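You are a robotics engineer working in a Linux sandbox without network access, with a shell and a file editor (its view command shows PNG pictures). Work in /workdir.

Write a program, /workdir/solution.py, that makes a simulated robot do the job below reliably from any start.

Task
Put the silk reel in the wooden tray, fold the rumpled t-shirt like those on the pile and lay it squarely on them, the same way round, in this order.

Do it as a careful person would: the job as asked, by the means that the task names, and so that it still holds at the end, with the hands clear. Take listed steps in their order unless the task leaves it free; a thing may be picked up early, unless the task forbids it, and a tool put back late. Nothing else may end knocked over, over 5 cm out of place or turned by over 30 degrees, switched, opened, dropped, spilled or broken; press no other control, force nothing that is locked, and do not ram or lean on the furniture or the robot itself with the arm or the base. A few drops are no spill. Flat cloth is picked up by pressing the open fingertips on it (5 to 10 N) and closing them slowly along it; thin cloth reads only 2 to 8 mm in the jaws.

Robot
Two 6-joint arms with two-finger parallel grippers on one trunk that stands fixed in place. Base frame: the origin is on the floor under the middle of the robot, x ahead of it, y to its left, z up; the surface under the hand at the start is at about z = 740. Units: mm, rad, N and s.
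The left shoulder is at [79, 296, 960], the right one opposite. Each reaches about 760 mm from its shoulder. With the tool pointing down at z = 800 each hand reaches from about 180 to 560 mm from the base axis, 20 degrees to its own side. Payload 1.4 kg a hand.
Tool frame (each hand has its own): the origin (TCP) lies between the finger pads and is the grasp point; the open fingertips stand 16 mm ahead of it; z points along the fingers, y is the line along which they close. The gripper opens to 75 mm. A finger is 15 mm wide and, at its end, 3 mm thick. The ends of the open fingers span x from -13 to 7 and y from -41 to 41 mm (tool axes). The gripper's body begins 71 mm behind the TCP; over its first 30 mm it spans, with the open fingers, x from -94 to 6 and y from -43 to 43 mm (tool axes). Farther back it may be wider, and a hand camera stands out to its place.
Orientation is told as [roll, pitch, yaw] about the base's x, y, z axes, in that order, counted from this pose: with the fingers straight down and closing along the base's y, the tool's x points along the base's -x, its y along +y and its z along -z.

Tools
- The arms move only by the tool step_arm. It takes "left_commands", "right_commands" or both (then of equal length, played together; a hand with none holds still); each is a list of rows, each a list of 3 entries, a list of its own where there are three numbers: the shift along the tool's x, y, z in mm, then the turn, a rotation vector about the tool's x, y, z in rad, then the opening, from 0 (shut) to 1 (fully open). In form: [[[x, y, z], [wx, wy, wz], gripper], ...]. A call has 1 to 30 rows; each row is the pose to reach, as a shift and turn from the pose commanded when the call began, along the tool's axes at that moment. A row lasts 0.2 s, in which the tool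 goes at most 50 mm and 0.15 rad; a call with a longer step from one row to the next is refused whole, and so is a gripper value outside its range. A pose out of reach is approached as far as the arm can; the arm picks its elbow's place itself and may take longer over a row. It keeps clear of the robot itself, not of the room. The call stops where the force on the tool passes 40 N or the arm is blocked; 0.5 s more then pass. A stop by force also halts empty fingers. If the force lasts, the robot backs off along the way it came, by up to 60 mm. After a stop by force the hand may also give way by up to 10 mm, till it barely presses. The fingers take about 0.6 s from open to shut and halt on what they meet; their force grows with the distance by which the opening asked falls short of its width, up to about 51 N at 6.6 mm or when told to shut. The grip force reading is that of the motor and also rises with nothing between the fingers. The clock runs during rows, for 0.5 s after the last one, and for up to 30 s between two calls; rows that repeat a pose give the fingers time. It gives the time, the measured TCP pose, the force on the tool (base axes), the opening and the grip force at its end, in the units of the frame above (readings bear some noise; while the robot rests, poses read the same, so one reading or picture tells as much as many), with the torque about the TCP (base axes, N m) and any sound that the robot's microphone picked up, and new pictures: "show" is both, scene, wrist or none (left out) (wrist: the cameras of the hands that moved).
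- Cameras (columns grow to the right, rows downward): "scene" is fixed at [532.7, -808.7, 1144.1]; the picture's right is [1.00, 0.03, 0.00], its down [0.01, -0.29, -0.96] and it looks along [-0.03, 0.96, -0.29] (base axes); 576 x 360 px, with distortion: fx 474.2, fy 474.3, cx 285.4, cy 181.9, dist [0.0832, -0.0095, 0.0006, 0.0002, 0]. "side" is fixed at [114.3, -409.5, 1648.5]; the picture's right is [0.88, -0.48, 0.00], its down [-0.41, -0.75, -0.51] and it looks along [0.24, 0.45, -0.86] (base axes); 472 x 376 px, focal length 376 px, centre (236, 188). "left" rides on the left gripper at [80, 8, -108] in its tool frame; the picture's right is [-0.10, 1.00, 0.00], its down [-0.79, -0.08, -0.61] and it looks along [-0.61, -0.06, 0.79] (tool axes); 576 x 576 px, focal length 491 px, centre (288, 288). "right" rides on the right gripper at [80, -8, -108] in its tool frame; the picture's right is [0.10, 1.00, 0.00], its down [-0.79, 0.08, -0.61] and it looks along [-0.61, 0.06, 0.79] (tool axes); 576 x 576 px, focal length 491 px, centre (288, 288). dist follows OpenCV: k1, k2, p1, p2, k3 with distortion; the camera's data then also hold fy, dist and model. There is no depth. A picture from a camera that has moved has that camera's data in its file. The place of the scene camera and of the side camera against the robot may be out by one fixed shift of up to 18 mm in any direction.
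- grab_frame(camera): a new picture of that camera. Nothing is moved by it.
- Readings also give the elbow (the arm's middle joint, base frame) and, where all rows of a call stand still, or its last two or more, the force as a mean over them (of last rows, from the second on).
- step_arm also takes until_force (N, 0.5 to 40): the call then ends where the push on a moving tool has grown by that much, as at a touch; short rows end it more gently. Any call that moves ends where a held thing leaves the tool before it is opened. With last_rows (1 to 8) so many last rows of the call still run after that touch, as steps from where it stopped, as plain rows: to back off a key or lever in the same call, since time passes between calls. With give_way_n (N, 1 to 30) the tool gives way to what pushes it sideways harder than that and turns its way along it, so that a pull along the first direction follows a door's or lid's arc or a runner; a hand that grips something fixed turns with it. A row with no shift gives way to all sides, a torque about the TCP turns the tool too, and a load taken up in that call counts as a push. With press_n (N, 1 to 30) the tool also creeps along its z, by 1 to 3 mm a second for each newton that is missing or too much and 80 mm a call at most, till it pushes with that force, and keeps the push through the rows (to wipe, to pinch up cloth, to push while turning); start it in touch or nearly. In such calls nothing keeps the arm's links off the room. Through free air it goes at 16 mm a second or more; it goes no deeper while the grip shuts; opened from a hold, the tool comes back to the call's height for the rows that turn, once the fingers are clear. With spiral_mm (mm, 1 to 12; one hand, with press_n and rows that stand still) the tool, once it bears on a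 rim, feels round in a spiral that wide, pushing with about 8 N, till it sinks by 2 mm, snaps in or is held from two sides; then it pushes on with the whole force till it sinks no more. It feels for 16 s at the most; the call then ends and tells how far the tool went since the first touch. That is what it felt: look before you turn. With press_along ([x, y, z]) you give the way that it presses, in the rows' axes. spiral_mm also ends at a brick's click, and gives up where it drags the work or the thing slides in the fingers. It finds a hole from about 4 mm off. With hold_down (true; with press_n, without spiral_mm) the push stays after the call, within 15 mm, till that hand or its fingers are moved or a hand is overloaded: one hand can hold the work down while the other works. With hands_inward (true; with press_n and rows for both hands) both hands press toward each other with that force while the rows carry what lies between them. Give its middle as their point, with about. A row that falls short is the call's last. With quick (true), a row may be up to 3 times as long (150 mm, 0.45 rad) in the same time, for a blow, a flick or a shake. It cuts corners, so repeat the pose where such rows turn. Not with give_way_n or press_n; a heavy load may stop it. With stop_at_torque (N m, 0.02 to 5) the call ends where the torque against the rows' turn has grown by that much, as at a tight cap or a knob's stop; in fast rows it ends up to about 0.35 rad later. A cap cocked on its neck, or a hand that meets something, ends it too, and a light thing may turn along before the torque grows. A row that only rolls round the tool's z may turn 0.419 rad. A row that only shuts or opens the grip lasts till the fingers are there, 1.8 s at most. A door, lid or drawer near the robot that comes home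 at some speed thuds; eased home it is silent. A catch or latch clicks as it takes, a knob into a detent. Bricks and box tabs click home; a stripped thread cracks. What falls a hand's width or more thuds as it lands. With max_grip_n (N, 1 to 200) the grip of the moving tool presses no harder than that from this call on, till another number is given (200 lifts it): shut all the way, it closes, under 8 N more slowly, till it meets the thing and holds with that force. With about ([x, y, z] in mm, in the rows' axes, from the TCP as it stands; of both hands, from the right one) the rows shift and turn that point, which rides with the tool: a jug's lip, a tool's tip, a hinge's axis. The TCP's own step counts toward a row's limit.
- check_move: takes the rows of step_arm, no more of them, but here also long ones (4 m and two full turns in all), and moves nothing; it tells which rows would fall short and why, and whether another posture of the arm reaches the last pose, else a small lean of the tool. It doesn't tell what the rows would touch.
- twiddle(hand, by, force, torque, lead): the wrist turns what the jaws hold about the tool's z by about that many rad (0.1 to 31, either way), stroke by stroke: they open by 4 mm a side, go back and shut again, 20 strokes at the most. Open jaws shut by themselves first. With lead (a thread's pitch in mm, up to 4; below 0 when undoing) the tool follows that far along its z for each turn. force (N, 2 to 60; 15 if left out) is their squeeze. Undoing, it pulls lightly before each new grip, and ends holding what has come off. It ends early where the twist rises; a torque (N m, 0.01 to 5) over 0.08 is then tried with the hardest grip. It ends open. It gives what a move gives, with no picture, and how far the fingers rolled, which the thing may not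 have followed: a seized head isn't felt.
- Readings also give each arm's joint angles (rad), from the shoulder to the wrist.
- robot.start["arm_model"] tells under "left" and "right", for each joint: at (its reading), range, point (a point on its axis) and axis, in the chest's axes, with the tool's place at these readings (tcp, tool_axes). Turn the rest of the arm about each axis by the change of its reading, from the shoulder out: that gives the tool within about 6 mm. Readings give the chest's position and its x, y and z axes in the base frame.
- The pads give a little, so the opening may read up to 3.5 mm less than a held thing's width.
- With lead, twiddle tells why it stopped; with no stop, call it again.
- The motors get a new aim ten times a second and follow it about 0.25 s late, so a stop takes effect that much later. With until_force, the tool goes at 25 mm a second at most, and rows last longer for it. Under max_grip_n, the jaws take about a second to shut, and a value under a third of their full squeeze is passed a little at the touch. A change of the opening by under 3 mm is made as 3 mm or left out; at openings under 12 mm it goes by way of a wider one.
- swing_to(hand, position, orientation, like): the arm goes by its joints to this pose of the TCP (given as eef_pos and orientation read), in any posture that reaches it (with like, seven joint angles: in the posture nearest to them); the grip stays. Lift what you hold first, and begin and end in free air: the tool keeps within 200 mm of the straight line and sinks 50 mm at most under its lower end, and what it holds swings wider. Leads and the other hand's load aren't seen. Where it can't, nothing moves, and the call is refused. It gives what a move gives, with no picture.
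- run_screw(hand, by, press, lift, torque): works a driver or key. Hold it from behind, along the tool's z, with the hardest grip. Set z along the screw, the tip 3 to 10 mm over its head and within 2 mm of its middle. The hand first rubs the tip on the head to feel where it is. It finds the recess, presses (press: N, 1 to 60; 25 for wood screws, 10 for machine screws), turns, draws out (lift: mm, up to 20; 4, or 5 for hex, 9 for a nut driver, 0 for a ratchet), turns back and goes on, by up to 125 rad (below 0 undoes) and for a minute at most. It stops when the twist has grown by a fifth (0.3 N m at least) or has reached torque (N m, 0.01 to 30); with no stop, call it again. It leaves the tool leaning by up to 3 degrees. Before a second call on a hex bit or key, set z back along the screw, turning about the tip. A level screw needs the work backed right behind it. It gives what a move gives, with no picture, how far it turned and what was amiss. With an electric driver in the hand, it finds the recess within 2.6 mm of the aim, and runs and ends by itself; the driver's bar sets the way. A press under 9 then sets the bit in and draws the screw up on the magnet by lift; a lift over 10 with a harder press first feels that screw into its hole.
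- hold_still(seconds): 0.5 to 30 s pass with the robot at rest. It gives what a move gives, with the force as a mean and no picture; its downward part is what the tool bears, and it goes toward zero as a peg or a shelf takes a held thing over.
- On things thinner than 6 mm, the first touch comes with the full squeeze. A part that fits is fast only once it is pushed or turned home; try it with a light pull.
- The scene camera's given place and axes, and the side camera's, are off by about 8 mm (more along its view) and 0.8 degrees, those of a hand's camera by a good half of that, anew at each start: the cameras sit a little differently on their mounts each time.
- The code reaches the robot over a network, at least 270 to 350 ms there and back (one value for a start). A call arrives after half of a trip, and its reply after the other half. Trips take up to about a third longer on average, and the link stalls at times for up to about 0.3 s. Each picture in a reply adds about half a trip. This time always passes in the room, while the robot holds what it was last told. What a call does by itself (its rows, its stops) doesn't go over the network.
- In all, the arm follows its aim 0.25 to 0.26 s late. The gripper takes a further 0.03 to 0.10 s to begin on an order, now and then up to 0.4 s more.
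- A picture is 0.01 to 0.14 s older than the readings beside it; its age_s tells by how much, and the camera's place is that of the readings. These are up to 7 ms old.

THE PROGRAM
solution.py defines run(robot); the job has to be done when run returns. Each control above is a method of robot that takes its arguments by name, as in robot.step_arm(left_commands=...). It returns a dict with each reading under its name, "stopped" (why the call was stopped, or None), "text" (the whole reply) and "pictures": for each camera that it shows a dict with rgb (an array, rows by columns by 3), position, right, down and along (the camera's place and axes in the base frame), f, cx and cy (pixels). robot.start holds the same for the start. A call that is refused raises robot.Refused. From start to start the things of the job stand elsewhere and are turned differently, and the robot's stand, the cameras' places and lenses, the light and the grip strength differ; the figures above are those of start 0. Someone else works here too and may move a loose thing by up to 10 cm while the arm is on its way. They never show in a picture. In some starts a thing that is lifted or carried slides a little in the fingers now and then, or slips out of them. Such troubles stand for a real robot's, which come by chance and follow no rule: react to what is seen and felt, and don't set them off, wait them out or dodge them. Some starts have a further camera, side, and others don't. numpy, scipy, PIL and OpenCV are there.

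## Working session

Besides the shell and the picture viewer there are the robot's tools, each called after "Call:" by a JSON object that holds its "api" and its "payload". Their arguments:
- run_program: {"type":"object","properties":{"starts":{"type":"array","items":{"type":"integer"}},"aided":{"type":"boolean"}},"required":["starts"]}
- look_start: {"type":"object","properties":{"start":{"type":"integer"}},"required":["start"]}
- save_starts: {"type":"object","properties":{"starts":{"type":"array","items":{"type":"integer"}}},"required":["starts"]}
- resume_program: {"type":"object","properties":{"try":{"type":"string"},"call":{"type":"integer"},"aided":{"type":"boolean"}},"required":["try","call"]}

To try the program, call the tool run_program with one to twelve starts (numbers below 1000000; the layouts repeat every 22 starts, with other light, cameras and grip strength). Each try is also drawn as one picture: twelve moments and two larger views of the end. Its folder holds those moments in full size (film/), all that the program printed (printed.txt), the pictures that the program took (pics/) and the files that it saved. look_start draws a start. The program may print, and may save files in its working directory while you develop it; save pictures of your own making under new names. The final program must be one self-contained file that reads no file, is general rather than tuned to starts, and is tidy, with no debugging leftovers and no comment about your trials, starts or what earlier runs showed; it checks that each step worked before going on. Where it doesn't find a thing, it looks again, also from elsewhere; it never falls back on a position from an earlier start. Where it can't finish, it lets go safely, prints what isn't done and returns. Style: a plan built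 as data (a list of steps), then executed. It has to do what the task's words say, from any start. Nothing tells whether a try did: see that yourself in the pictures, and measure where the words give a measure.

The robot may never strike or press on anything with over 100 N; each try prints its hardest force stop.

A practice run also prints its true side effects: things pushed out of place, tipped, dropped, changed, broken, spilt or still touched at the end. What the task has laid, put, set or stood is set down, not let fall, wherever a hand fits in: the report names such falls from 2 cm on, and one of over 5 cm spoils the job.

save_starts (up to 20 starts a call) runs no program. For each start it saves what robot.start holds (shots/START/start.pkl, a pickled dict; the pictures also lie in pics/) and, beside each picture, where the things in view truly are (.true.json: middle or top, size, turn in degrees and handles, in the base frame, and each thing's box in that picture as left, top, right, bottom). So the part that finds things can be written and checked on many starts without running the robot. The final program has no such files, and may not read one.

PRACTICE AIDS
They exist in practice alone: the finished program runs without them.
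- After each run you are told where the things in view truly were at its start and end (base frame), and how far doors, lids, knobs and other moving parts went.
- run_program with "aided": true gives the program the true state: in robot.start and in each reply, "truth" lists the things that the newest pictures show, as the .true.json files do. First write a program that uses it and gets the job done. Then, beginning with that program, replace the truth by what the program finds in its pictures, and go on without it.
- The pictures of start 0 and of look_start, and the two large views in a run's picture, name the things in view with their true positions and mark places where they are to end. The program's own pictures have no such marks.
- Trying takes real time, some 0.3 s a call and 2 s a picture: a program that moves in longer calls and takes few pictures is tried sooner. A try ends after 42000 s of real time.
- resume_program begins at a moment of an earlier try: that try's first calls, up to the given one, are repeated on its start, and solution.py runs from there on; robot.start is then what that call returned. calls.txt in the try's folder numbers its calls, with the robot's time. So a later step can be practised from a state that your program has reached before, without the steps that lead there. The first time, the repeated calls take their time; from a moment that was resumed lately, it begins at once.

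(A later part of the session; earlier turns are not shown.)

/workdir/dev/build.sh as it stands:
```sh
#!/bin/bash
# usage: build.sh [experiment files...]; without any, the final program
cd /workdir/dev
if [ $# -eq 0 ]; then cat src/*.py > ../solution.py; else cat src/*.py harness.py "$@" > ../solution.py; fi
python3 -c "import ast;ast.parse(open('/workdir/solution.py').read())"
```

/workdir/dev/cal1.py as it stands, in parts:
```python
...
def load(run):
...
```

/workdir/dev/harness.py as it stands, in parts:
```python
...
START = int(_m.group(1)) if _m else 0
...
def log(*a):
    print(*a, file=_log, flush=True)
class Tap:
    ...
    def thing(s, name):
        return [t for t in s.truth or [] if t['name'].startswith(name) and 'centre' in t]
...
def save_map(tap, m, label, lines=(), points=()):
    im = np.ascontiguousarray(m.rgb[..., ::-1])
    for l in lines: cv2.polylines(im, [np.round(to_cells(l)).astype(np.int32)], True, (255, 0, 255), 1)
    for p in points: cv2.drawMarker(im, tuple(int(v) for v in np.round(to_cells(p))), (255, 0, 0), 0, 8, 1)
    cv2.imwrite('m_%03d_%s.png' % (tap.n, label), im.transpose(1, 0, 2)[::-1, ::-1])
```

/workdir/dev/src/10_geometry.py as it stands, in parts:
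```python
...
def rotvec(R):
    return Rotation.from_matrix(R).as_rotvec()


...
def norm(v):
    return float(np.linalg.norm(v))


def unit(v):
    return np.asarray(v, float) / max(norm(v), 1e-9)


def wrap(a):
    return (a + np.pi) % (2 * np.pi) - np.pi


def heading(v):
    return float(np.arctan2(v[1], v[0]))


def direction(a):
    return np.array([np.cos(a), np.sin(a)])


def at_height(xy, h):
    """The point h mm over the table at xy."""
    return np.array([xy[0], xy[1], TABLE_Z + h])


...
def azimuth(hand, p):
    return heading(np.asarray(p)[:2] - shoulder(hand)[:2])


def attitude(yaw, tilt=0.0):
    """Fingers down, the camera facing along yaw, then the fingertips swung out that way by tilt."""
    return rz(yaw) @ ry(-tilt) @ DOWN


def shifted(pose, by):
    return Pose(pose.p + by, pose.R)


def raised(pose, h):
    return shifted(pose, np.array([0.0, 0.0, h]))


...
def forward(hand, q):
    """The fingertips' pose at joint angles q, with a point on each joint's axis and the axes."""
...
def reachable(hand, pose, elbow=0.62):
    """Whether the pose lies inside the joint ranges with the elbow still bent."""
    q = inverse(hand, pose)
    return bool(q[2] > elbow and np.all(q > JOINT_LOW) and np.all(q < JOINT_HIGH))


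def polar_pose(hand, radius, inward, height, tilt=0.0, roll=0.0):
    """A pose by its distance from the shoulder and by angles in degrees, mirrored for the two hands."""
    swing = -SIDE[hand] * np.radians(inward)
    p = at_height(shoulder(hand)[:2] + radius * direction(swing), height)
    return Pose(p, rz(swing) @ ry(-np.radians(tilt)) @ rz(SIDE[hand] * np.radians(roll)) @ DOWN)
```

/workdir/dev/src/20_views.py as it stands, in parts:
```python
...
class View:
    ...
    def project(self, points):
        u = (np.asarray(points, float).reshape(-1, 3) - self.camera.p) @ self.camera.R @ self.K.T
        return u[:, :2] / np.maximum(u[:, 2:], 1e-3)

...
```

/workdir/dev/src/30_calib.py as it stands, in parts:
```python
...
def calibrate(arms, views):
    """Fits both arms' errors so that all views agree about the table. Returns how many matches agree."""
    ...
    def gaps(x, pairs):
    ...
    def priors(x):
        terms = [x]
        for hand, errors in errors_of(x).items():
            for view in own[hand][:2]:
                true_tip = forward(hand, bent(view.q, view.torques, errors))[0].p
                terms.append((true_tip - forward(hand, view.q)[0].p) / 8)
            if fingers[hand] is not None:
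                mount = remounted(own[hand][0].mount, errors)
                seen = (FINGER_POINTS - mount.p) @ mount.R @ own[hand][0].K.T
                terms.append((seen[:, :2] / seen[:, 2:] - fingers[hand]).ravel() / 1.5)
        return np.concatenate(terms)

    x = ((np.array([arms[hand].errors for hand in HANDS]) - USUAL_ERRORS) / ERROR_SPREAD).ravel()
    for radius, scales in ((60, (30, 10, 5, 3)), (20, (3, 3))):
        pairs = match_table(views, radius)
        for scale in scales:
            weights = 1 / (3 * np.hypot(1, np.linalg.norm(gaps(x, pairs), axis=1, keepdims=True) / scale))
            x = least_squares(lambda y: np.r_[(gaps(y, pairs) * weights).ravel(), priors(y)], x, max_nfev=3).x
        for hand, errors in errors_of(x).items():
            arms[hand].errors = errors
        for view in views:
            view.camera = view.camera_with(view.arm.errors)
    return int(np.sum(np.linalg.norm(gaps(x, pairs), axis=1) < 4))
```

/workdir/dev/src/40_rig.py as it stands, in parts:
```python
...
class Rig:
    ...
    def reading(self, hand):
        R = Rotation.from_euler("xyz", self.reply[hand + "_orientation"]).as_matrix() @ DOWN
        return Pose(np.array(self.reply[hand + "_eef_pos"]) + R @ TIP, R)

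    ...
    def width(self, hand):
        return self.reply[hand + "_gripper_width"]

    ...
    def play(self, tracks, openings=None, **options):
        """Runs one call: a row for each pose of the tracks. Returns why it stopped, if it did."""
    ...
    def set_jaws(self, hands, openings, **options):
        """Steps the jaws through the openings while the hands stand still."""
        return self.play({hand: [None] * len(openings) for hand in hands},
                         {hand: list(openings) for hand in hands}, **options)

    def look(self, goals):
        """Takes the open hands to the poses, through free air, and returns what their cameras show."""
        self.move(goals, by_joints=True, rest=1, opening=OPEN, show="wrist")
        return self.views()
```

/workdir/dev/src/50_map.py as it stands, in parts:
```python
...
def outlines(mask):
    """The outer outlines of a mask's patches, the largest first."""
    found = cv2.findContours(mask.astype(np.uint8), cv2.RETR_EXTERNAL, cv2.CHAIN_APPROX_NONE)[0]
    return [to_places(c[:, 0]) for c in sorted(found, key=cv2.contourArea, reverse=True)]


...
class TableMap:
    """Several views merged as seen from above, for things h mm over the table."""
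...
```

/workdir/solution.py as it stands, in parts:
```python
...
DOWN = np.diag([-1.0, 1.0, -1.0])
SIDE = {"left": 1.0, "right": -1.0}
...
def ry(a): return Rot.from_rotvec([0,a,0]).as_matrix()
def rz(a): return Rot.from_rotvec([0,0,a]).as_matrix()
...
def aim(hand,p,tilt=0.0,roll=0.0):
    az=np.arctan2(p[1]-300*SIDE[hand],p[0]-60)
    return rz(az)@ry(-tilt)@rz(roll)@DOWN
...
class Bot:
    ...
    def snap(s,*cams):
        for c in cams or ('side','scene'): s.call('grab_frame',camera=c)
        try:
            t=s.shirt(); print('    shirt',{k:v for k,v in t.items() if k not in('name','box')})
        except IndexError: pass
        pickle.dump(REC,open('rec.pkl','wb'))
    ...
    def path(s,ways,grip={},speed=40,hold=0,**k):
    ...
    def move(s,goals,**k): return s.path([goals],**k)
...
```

View /workdir/dev/t.png

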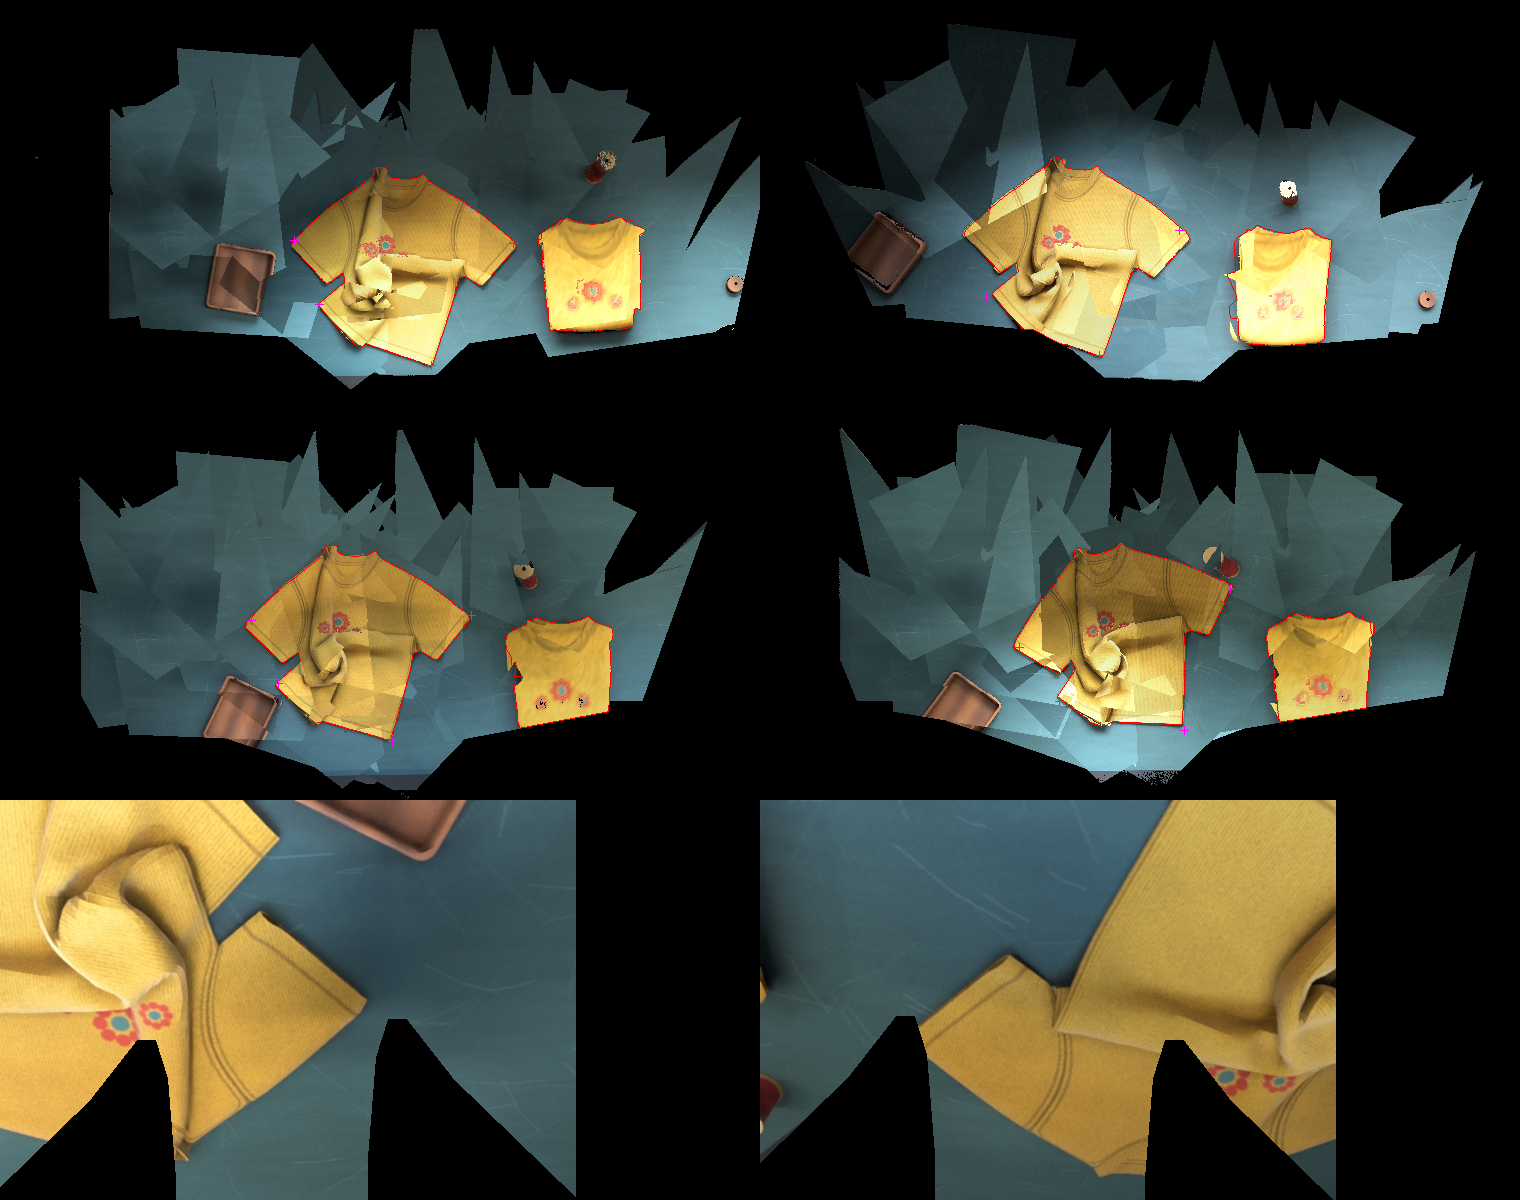

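```bash
cd /workdir/dev; python3 - <<'E'
s=open('src/30_calib.py').read()
s=s.replace("weights = 1 / (3 * np.hypot(1, np.linalg.norm(gaps(x, pairs), axis=1, keepdims=True) / scale))",
"weights = 1 / np.hypot(1, np.linalg.norm(gaps(x, pairs), axis=1, keepdims=True) / scale)\n            weights /= 2 * np.sqrt(1 + len(pairs) / 80)")
s=s.replace("forward(hand, view.q)[0].p) / 8)","forward(hand, view.q)[0].p) / 6)")
open('src/30_calib.py','w').write(s)
E
cat > xcommon.py <<'E'

SURVEY = [((230, -8, 195, -15, 0), (230, -15, 195, -15, 0)), ((300, 0, 255, 0, 0), (300, -10, 255, 0, 0)),
          ((400, 10, 150, 0, 40),) * 2, ((400, 10, 150, 0, -40),) * 2, ((480, 20, 180, 15, 0),) * 2,
          ((320, 33, 255, 0, 0),) * 2, ((230, 35, 195, -15, 0),) * 2]
def survey(rig):
    views = rig.views()
    for l, r in SURVEY:
        views += rig.look({'left': polar_pose('left', *l), 'right': polar_pose('right', *r)})
    log('matches', calibrate(rig.arms, views))
    return views
def overview(rig, poses=((230, 35, 195, -15, 0), (320, 33, 255, 0, 0), (320, 10, 255, 0, 0))):
    views = []
    for l in poses:
        views += rig.look({h: polar_pose(h, *l) for h in HANDS})
    return views
def leaning(hand, p, yaw, least=0.0):
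    az = azimuth(hand, p)
    for tilt in np.arange(least, 1.7, 0.02):
        pose = Pose(np.array(p, float), rz(az) @ ry(-tilt) @ rz(wrap(yaw - az)) @ DOWN)
        if reachable(hand, pose, 0.75): return pose
    log('UNREACHABLE', hand, p, yaw)
    return Pose(np.array(p, float), rz(az) @ ry(-0.9) @ rz(wrap(yaw - az)) @ DOWN)
def pinch_pose(hand, xy, closing, h=0.0, prefer=None):
    best = None
    az = azimuth(hand, xy)
    for flip in (np.pi / 2, -np.pi / 2):
        for dev in np.radians([0, 10, -10, 20, -20, 30, -30, 45, -45, 60, -60]):
            for tilt in np.radians([0, 5, 10, 15, 20, 25, 30, 35, 40, -10, -20]):
                yaw = closing + flip + dev
                pose = Pose(at_height(xy, h), attitude(yaw, tilt))
                cost = 2 * abs(dev) + abs(tilt) + 0.1 * abs(wrap(yaw - (az if prefer is None else prefer)))
                if (best is None or cost < best[0]) and reachable(hand, pose, 0.75) and reachable(hand, raised(pose, 50)):
                    best = (cost, pose, yaw, tilt)
    log('pinch pose', hand, np.array(xy), np.degrees([wrap(best[2]), best[3]]))
    return best[1], wrap(best[2])
def corner_near(outline, p, reach=35, arm=14):
    a, b = np.roll(outline, arm, 0) - outline, np.roll(outline, -arm, 0) - outline
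    cosine = (a * b).sum(1) / np.linalg.norm(a, axis=1) / np.linalg.norm(b, axis=1)
    convex = (a[:, 0] * b[:, 1] - a[:, 1] * b[:, 0]) > 0
    i = np.argmax(np.where((np.linalg.norm(outline - p[:2], axis=1) < reach) & convex, cosine, -2))
    n = len(outline)
    return outline[i], unit(outline[(i + 22) % n] - outline[(i + 3) % n]), unit(outline[(i - 22) % n] - outline[(i - 3) % n])
def pinch(rig, poses, opening=45, style='a', force=7, top=0.0):
    rig.move({h: raised(p, 70 + top) for h, p in poses.items()}, by_joints=True, opening=opening)
    rig.move({h: raised(p, 6 + top) for h, p in poses.items()}, speed=120)
    if style == 'a':
        rig.set_jaws(poses, [opening] * 5 + [opening * 2 / 3, max(opening / 3, 13), 0, 0], press_n=force)
    elif style == 'b':
        rig.set_jaws(poses, [opening] * 5 + [0, 0], press_n=force)
    elif style == 'c':
        steps = list(np.arange(opening - 4, 12, -4)) + [0] * 4
        n = 3 + len(steps)
        rig.play({h: [raised(p, -min(18, 8 * i) - 0.1 * i) for i in range(n)] for h, p in poses.items()}, {h: [opening] * 3 + steps for h in poses})
    log('  pressed at', {h: rig.pose(h).p - p.p for h, p in poses.items()}, [rig.width(h) for h in poses])
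    rig.move({h: raised(p, 60 + top) for h, p in poses.items()}, speed=120, rest=1)
    for h in poses:
        arm = rig.arms[h]; z = arm.commanded.R[:, 2]
        gap = rig.reading(h).p - arm.commanded.p
        log('  gap', h, gap, np.degrees(rotvec(rig.reading(h).R @ arm.commanded.R.T)), rig.width(h))
        if style != 'c': arm.commanded = shifted(arm.commanded, z * (gap @ z - 2))
def release(rig, hands, opening=30, up=70):
    rig.set_jaws(hands, [opening])
    rig.move({h: leaning(h, rig.aim(h).p + [0, 0, up], heading(-rig.aim(h).R[:, 0] + rig.aim(h).R[:, 2])) for h in hands}, speed=150)
E
cat > exp4.py <<'E'
VARIANTS = {15: ('B', 'along', 'a'), 37: ('B', 'across', 'a'), 59: ('C', 'along', 'c'), 81: ('C', 'across', 'c'),
            103: ('D', 'along', 'a'), 125: ('E', 'along', 'b'), 16: ('A', 'along', 'b'), 38: ('A', 'across', 'a'),
            60: ('S', 'along', 'a'), 82: ('D', 'along', 'c'), 3: ('B', 'across', 'b'), 25: ('S', 'across', 'c')}
def run(robot):
    tap = Tap(robot); rig = Rig(tap); op, how, style = VARIANTS[START]; log(op, how, style)
    T = tap.thing('rumpled')[0]; c = np.array(T['own_corners']); neck = np.array(T['neck'])[:2]
    pile = tap.thing('folded'); yc = {15: -30, 16: -60, 3: -10}[START % 22]
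    views = survey(rig); m = TableMap(views)
    out = min(outlines(m.cloth)[:2], key=lambda o: norm(o.mean(0) - T['centre'][:2]))
    poses, yaws = {}, {}
    if op in 'DE':
        for h, k in (('left', 3), ('right', 2)):
            tipc = corner_near(out, c[k])[0]
            along = unit(neck + [15, 0] - tipc); inward = np.array([along[1], -along[0]]) * -SIDE[h]
            guess = tipc + along * 135
            edge = out[np.argmin(np.linalg.norm(out - guess, axis=1))]
            poses[h], yaws[h] = pinch_pose(h, edge + inward * 22, heading(along))
        span = 215
    else:
        for h, k in (('left', 0), ('right', 1)):
            p, e1, e2 = corner_near(out, c[k])
            hem, seam = (e1, e2) if h == 'right' else (e2, e1)
            if hem[0] > seam[0]: hem, seam = seam, hem
            log(h, p, hem * 10, seam * 10)
            if how == 'along': poses[h], yaws[h] = pinch_pose(h, p + hem * 28 + seam * 20, heading(hem))
            else: poses[h], yaws[h] = pinch_pose(h, p + hem * 20 + seam * 13, heading(seam), prefer=-SIDE[h] * 1.5)
        span = 235 if how == 'along' else 255
    save_map(tap, m, 'start', [out], [p.p for p in poses.values()])
    pinch(rig, poses, 42, style)
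    yaw = {h: 0.0 if how == 'along' else np.sign(yaws[h]) * np.pi / 2 for h in HANDS}
    def bar(x, y, hh, turn=0.0, s=span):
        return {h: leaning(h, at_height(np.array([x, y]) + SIDE[h] * s / 2 * direction(turn + np.pi / 2), hh), yaw[h] + turn) for h in HANDS}
    mid = (poses['left'].p + poses['right'].p) / 2
    if op in 'BC':
        rig.move(bar(mid[0] + 20, mid[1], 150), bar(380, yc, 330), bar(430, yc, 460), rest=2); tap.snap('hang', ('side', 'scene'))
        if op == 'B':
            rig.move(bar(300, yc, 460), bar(195, yc, 460), rest=4)
            rig.move(bar(200, yc, 420), bar(270, yc, 370), bar(400, yc, 230), bar(520, yc, 100), bar(590, yc, 30), bar(600, yc, 8), speed=150)
        else:
            rig.move(bar(640, yc, 450), rest=3)
            rig.move(bar(630, yc, 420), bar(560, yc, 370), bar(430, yc, 230), bar(300, yc, 100), bar(225, yc, 30), bar(210, yc, 8), speed=150)
    elif op in 'DE':
        rig.move(bar(mid[0] - 20, mid[1], 150), bar(420, yc, 330), bar(400, yc, 450), rest=2); tap.snap('hang', ('side', 'scene'))
        if op == 'D':
            rig.move(bar(640, yc, 430), rest=3)
            rig.move(bar(630, yc, 390), bar(560, yc, 340), bar(430, yc, 210), bar(310, yc, 90), bar(235, yc, 30), bar(220, yc, 8), speed=150)
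        else:
            rig.move(bar(300, yc, 440), bar(190, yc, 440), rest=4)
            rig.move(bar(195, yc, 390), bar(260, yc, 340), bar(390, yc, 210), bar(500, yc, 90), bar(570, yc, 30), bar(580, yc, 8), speed=150)
    elif op == 'A':
        rig.move(bar(mid[0] + 10, mid[1], 120), bar(300, neck[1], 220), rest=2); tap.snap('hang', ('side', 'scene'))
        rig.move(bar(220, neck[1], 130), bar(190, neck[1], 50), bar(180, neck[1], 8), speed=120)
    elif op == 'S':
        rig.move(bar(mid[0] + 10, mid[1], 120, -0.2), bar(320, neck[1] + 40, 220, -0.3), rest=2); tap.snap('hang', ('side', 'scene'))
        rig.move(bar(300, neck[1] + 130, 170, -0.6), bar(300, neck[1] + 190, 80, -0.8), bar(290, neck[1] + 220, 8, -0.85), speed=120)
    tap.snap('down')
    release(rig, HANDS)
    m = TableMap(overview(rig)); save_map(tap, m, 'end'); tap.snap('end')
E
./build.sh xcommon.py exp4.py; cat > fake.py <<'E'
# dry run: ideal robot, pictures replayed; only to catch coding errors
import sys,os,pickle,numpy as np,json,glob
from scipy.spatial.transform import Rotation as Rot
s=int(sys.argv[1]);d=f'/tmp/dry_start{s}';os.makedirs(d,exist_ok=True);os.chdir(d)
if os.path.exists('log.txt'): os.remove('log.txt')
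st=pickle.load(open(f'/workdir/shots/{s%22}/start.pkl','rb'));st['truth']=json.load(open(f'/workdir/shots/{s%22}/pics/000_side.true.json'))['things']
D=np.diag([-1.,1,-1])
class R:
    class Refused(Exception): pass
    start=st
    def __init__(s): s.r=dict(st)
    def step_arm(s,**k):
        r=dict(s.r);r['pictures']={}
        for h in('left','right'):
            if h+'_commands' in k:
                rows=k[h+'_commands'];assert 1<=len(rows)<=30
                a=np.array([[0,0,0]]+[x[0] for x in rows]);assert np.linalg.norm(np.diff(a,axis=0),axis=1).max()<=50,('step',a)
                w=Rot.from_rotvec([[0,0,0]]+[x[1] for x in rows]);assert (w[:-1].inv()*w[1:]).magnitude().max()<=.15,'turn'
                assert all(0<=x[2]<=1 for x in rows)
                A=Rot.from_euler('xyz',r[h+'_orientation']).as_matrix()@D
                r[h+'_eef_pos']=list(np.array(r[h+'_eef_pos'])+A@rows[-1][0]);r[h+'_orientation']=list(Rot.from_matrix(A@w[-1].as_matrix()@D).as_euler('xyz'))
                r[h+'_gripper_width']=max(3,rows[-1][2]*75)
                if k.get('show')=='wrist':
                    p=st['pictures'][h];A0=Rot.from_euler('xyz',st[h+'_orientation']).as_matrix()@D;A=Rot.from_euler('xyz',r[h+'_orientation']).as_matrix()@D;T=A@A0.T
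                    q=dict(p,position=np.array(r[h+'_eef_pos'])+T@(p['position']-st[h+'_eef_pos']),right=T@p['right'],down=T@p['down'],along=T@p['along'])
                    sys.path.insert(0,'/workdir/dev');from vis import project;import cv2
                    u,v=np.meshgrid(np.arange(576)-287.5,np.arange(576)-287.5);dd=u[...,None]*q['right']+v[...,None]*q['down']+491.1*q['along']
                    P=q['position']+dd*((742-q['position'][2])/np.minimum(dd[...,2:],-1));c=st['pictures']['side'];a,b=project(c,P)
                    q['rgb']=cv2.remap(c['rgb'],a.astype('f4'),b.astype('f4'),1);r['pictures'][h]=q
        s.r=r;return r
    def grab_frame(s,camera): return {'pictures':{camera:st['pictures'][camera]},'text':'','stopped':None}
    def hold_still(s,seconds): return dict(s.r,pictures={})
g={};exec(compile(open('/workdir/solution.py').read(),'solution.py','exec'),g);g['calibrate']=lambda *a:999;g['find_fingers']=None
_A=g['Arm'].__init__
def init(s,h):
    _A(s,h);import cv2;s.clear=np.zeros((576,576),'u1');cv2.fillPoly(s.clear,[np.array(g['CLEAR_OF_GRIPPER'])],1);s.clear[:]=1
g['Arm'].__init__=init
g['run'](R())
E
for s in 15 37 59 81 103 125 16 38 60 82 3 25; do python3 fake.py $s 2>&1 | tail -3; grep -E 'UNREACH|pinch pose' /tmp/dry_start$s/log.txt; done
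```

```text
pinch pose left [291.6 165. ] [-50.2   0. ]
pinch pose right [ 407.  -157.4] [51.7  0. ]
pinch pose left [292.5 174.7] [-130.9    0. ]
pinch pose right [ 408.1 -167. ] [131.4   0. ]
pinch pose left [291.6 165. ] [-50.2   0. ]
pinch pose right [ 407.  -157.4] [51.7  0. ]
pinch pose left [292.5 174.7] [-130.9    0. ]
pinch pose right [ 408.1 -167. ] [131.4   0. ]
pinch pose left [546.6 144.4] [40.9 10. ]
pinch pose right [532.  -82.6] [144.9   0. ]
pinch pose left [546.6 144.4] [40.9 10. ]
pinch pose right [532.  -82.6] [144.9   0. ]
pinch pose left [331.9  55.1] [-49.9   0. ]
pinch pose right [ 259.5 -115.3] [-17.5   0. ]
pinch pose left [333.4  65.4] [-138.2    0. ]
pinch pose right [ 250.4 -120.8] [72.5  0. ]
pinch pose left [331.9  55.1] [-49.9   0. ]
pinch pose right [ 259.5 -115.3] [-17.5   0. ]
pinch pose left [565.1  63.9] [-140.8  -20. ]
pinch pose right [ 566.9 -203.2] [-30.6  10. ]
pinch pose left [286.  128.2] [-115.3    0. ]
pinch pose right [ 490.4 -185.6] [-40.9   0. ]
UNREACHABLE right [ 195.  -137.5 1200. ] -1.5707963267948966
UNREACHABLE right [ 200.  -137.5 1160. ] -1.5707963267948966
UNREACHABLE right [ 270.  -137.5 1110. ] -1.5707963267948966
pinch pose left [286.  128.2] [-115.3    0. ]
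pinch pose right [ 490.4 -185.6] [-40.9   0. ]
UNREACHABLE right [ 372.9 -153.7  860. ] -1.7707963267948965
UNREACHABLE right [282.3  -4.8 960. ] -1.8707963267948966
UNREACHABLE left [372.  312.2 910. ] -2.1707963267948966
UNREACHABLE right [228.  101.8 910. ] -2.1707963267948966
UNREACHABLE left [391.5 355.8 820. ] -2.3707963267948964
UNREACHABLE right [208.5 178.2 820. ] -2.3707963267948964
UNREACHABLE left [385.8 381.1 748. ] -2.4207963267948966
UNREACHABLE right [194.2 212.9 748. ] -2.4207963267948966
```

```bash
cd /workdir; ls; ls dev dev/src runs; wc -l dev/src/* dev/*.py; cat dev/build.sh
```

```text
dev
pics
runs
shots
solution.py
start0
dev:
base0.py
bot1.py
build.sh
cal0.py
cal1.py
cal2.py
col.py
exp1.py
exp2.py
exp3.py
exp4.py
fake.py
harness.py
kin0.py
kp.py
m_005_start2.pkl
m_005_start3.pkl
m_005_start37.pkl
m_005_start9.pkl
mont.py
room.py
scene0.png
scene1.png
show.py
side0.png
side1.png
src
summ.py
t.png
t2.png
t_005_start2.png
t_005_start3.png
t_005_start37.png
t_005_start9.png
tcal.py
tips.py
vis.py
w.png
xcommon.py

dev/src:
00_head.py
10_geometry.py
20_views.py
30_calib.py
40_rig.py
50_map.py

runs:
003_start0
004_start15
005_start15
005_start19
005_start2
005_start3
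005_start37
005_start9
   20 dev/src/00_head.py
  124 dev/src/10_geometry.py
   66 dev/src/20_views.py
  151 dev/src/30_calib.py
  123 dev/src/40_rig.py
   56 dev/src/50_map.py
   33 dev/base0.py
   62 dev/bot1.py
    8 dev/cal0.py
  105 dev/cal1.py
   12 dev/cal2.py
   24 dev/col.py
   41 dev/exp1.py
   15 dev/exp2.py
   14 dev/exp3.py
   58 dev/exp4.py
   38 dev/fake.py
   42 dev/harness.py
   19 dev/kin0.py
   14 dev/kp.py
   15 dev/mont.py
    9 dev/room.py
   15 dev/show.py
   13 dev/summ.py
   18 dev/tcal.py
   25 dev/tips.py
   23 dev/vis.py
   63 dev/xcommon.py
 1206 total
#!/bin/bash
# usage: build.sh [experiment files...]; without any, the final program
cd /workdir/dev
if [ $# -eq 0 ]; then cat src/*.py > ../solution.py; else cat src/*.py harness.py "$@" > ../solution.py; fi
python3 -c "import ast;ast.parse(open('/workdir/solution.py').read())"
```

```bash
cd /workdir/dev; cat src/00_head.py src/10_geometry.py src/20_views.py
```

```text
"""Put the silk reel in the tray, fold the t-shirt and lay it on the pile."""
from collections import namedtuple

import cv2
import numpy as np
from scipy.optimize import least_squares
from scipy.spatial.transform import Rotation

cv2.setNumThreads(1)

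HANDS = ("left", "right")
SIDE = {"left": 1.0, "right": -1.0}
OTHER = {"left": "right", "right": "left"}
TABLE_Z = 740.0
OPEN = 75.0


class Trouble(Exception):
    """A step cannot be finished."""


# ---------------------------------------------------------------- geometry and kinematics

Pose = namedtuple("Pose", "p R")
DOWN = np.diag([-1.0, 1.0, -1.0])
TIP = np.array([-2.0, 0.0, 16.0])            # middle between the fingertips, in tool axes
UPPER_ARM, FOREARM = 264.0, np.hypot(245.0, 60.0)
JOINT_LOW = np.array([-2.55, -1.50, 0.06, -1.51, -1.50, -2.03])
JOINT_HIGH = np.array([2.55, 2.02, 3.02, 1.51, 1.50, 2.03])


def rx(a):
    return np.array([[1, 0, 0], [0, np.cos(a), -np.sin(a)], [0, np.sin(a), np.cos(a)]])


def ry(a):
    return np.array([[np.cos(a), 0, np.sin(a)], [0, 1, 0], [-np.sin(a), 0, np.cos(a)]])


def rz(a):
    return np.array([[np.cos(a), -np.sin(a), 0], [np.sin(a), np.cos(a), 0], [0, 0, 1]])


def rotvec(R):
    return Rotation.from_matrix(R).as_rotvec()


def rotmat(v):
    return Rotation.from_rotvec(v).as_matrix()


def norm(v):
    return float(np.linalg.norm(v))


def unit(v):
    return np.asarray(v, float) / max(norm(v), 1e-9)


def wrap(a):
    return (a + np.pi) % (2 * np.pi) - np.pi


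def heading(v):
    return float(np.arctan2(v[1], v[0]))


def direction(a):
    return np.array([np.cos(a), np.sin(a)])


def at_height(xy, h):
    """The point h mm over the table at xy."""
    return np.array([xy[0], xy[1], TABLE_Z + h])


def shoulder(hand):
    return np.array([60.0, 300.0 * SIDE[hand], 960.0])


def azimuth(hand, p):
    return heading(np.asarray(p)[:2] - shoulder(hand)[:2])


def attitude(yaw, tilt=0.0):
    """Fingers down, the camera facing along yaw, then the fingertips swung out that way by tilt."""
    return rz(yaw) @ ry(-tilt) @ DOWN


def shifted(pose, by):
    return Pose(pose.p + by, pose.R)


def raised(pose, h):
    return shifted(pose, np.array([0.0, 0.0, h]))


def blend(a, b, s):
    return Pose(a.p + (b.p - a.p) * s, a.R @ rotmat(rotvec(a.R.T @ b.R) * s))


def forward(hand, q):
    """The fingertips' pose at joint angles q, with a point on each joint's axis and the axes."""
    p, R = shoulder(hand), np.eye(3)
    points, axes = [], []
    links = (((0, 0, 0), 2, rz(q[0])), ((20, 0, 0), 1, ry(q[1])),
             ((0, 0, UPPER_ARM), 1, ry(q[2] - np.pi / 2)), ((245, 0, 60), 1, ry(q[3] - np.pi / 2)),
             ((0, 0, -74), 0, rx(q[4])), ((0, 0, 0), 2, rz(q[5])))
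    for offset, axis, turn in links:
        p = p + R @ offset
        points.append(p)
        axes.append(R[:, axis])
        R = R @ turn
    R = R @ DOWN
    return Pose(p + R @ (TIP + [44.0, 0.0, 166.3]), R), np.array(points), np.array(axes)


def inverse(hand, pose):
    """The joint angles for a fingertip pose; a pose too far away gives a stretched arm."""
    w = pose.p - pose.R @ (TIP + [44.0, 0.0, 166.3]) - shoulder(hand)
    swing = heading(w)
    A = rz(-swing) @ pose.R
    lean = np.arcsin(np.clip(A[1, 2], -1, 1))
    pitch = np.arctan2(-A[0, 2], -A[2, 2])
    G = rx(-lean) @ ry(-pitch) @ A @ DOWN
    r, z = np.hypot(w[0], w[1]) - 20 + 74 * np.sin(pitch), w[2] + 74 * np.cos(pitch)
    bend = np.arccos(np.clip((r * r + z * z - UPPER_ARM ** 2 - FOREARM ** 2) / (2 * UPPER_ARM * FOREARM), -1, 1))
    lift = np.arctan2(r, z) - np.arctan2(FOREARM * np.sin(bend), UPPER_ARM + FOREARM * np.cos(bend))
    elbow = bend + np.arctan2(60, 245)
    return np.array([swing, lift, elbow, pitch + np.pi - lift - elbow, lean, heading(G[:, 0])])


def reachable(hand, pose, elbow=0.62):
    """Whether the pose lies inside the joint ranges with the elbow still bent."""
    q = inverse(hand, pose)
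    return bool(q[2] > elbow and np.all(q > JOINT_LOW) and np.all(q < JOINT_HIGH))


def polar_pose(hand, radius, inward, height, tilt=0.0, roll=0.0):
    """A pose by its distance from the shoulder and by angles in degrees, mirrored for the two hands."""
    swing = -SIDE[hand] * np.radians(inward)
    p = at_height(shoulder(hand)[:2] + radius * direction(swing), height)
    return Pose(p, rz(swing) @ ry(-np.radians(tilt)) @ rz(SIDE[hand] * np.radians(roll)) @ DOWN)


# ---------------------------------------------------------------- pictures

CLEAR_OF_GRIPPER = [(0, 0), (575, 0), (575, 290), (450, 165), (385, 165), (385, 380),
                    (205, 380), (205, 165), (130, 165), (0, 300)]
Colours = namedtuple("Colours", "table cloth wood red")


def classify(rgb):
    """Sorts the pixels by colour into green table, yellow cloth, brown wood and red."""
    r, g, b = cv2.split(cv2.GaussianBlur(rgb, (0, 0), 1.0).astype(np.float32) + 4)
    redness, yellowness = np.log(r / g), np.log(g / b)
    glaring = (g > 245) & (r > 245) & (yellowness > 0.04)
    return Colours(table=(redness < -0.07) & (yellowness < 0.2),
                   cloth=(redness > -0.1) & (yellowness > np.maximum(0.18, 0.1 + 1.25 * redness)) | glaring,
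                   wood=(redness > 0.16) & (redness < 0.7) & (yellowness > 0.03) & (yellowness < 1.15 * redness),
                   red=(redness > 0.42) & (yellowness < 0.6 * redness))


class View:
    """A picture from a hand's camera, with the arm's readings at that moment."""

    def __init__(self, arm, picture, reading):
        self.arm, self.rgb = arm, picture["rgb"]
        self.K = np.array([[picture["f"], 0, picture["cx"] - 0.5], [0, picture["f"], picture["cy"] - 0.5], [0, 0, 1]])
        self.q = inverse(arm.hand, reading)
        self.torques = weight_torques(arm.hand, self.q)
        axes = np.column_stack([picture["right"], picture["down"], picture["along"]])
        self.mount = Pose(reading.R.T @ (picture["position"] - reading.p), reading.R.T @ axes)
        self.camera = self.camera_with(arm.errors)

    def camera_with(self, errors):
        tool = forward(self.arm.hand, bent(self.q, self.torques, errors))[0]
        mount = remounted(self.mount, errors)
        return Pose(tool.p + tool.R @ mount.p, tool.R @ mount.R)

    def rays(self, pixels):
        pixels = np.asarray(pixels, float).reshape(-1, 2)
        return np.column_stack([pixels, np.ones(len(pixels))]) @ np.linalg.inv(self.K).T

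    def to_plane(self, pixels, h=0.0):
        """Where the pixels lie if they show something h mm over the table."""
        d = self.rays(pixels) @ self.camera.R.T
        return self.camera.p[:2] + d[:, :2] * ((TABLE_Z + h - self.camera.p[2]) / np.minimum(d[:, 2:], -1e-3))

    def project(self, points):
        u = (np.asarray(points, float).reshape(-1, 3) - self.camera.p) @ self.camera.R @ self.K.T
        return u[:, :2] / np.maximum(u[:, 2:], 1e-3)

    def homography(self, origin, step, h=0.0):
        """From a grid over the table (columns along x, rows along y) to the picture."""
        c = self.camera.p
        return self.K @ self.camera.R.T @ np.array([[step, 0, origin[0] - c[0]], [0, step, origin[1] - c[1]],
                                                    [0, 0, TABLE_Z + h - c[2]]])

    def warp(self, image, origin, size, step, h=0.0):
        return cv2.warpPerspective(image, self.homography(origin, step, h), size,
                                   flags=cv2.WARP_INVERSE_MAP | cv2.INTER_LINEAR)

    def depths(self, h=0.0):
        """For each pixel, how far ahead of the camera the level h mm over the table lies."""
        a = self.camera.R[2] @ np.linalg.inv(self.K)
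        rows, columns = np.ogrid[:self.rgb.shape[0], :self.rgb.shape[1]]
        slope = np.minimum(a[0] * columns + a[1] * rows + a[2], -1e-3)
        return ((TABLE_Z + h - self.camera.p[2]) / slope).astype(np.float32)
```

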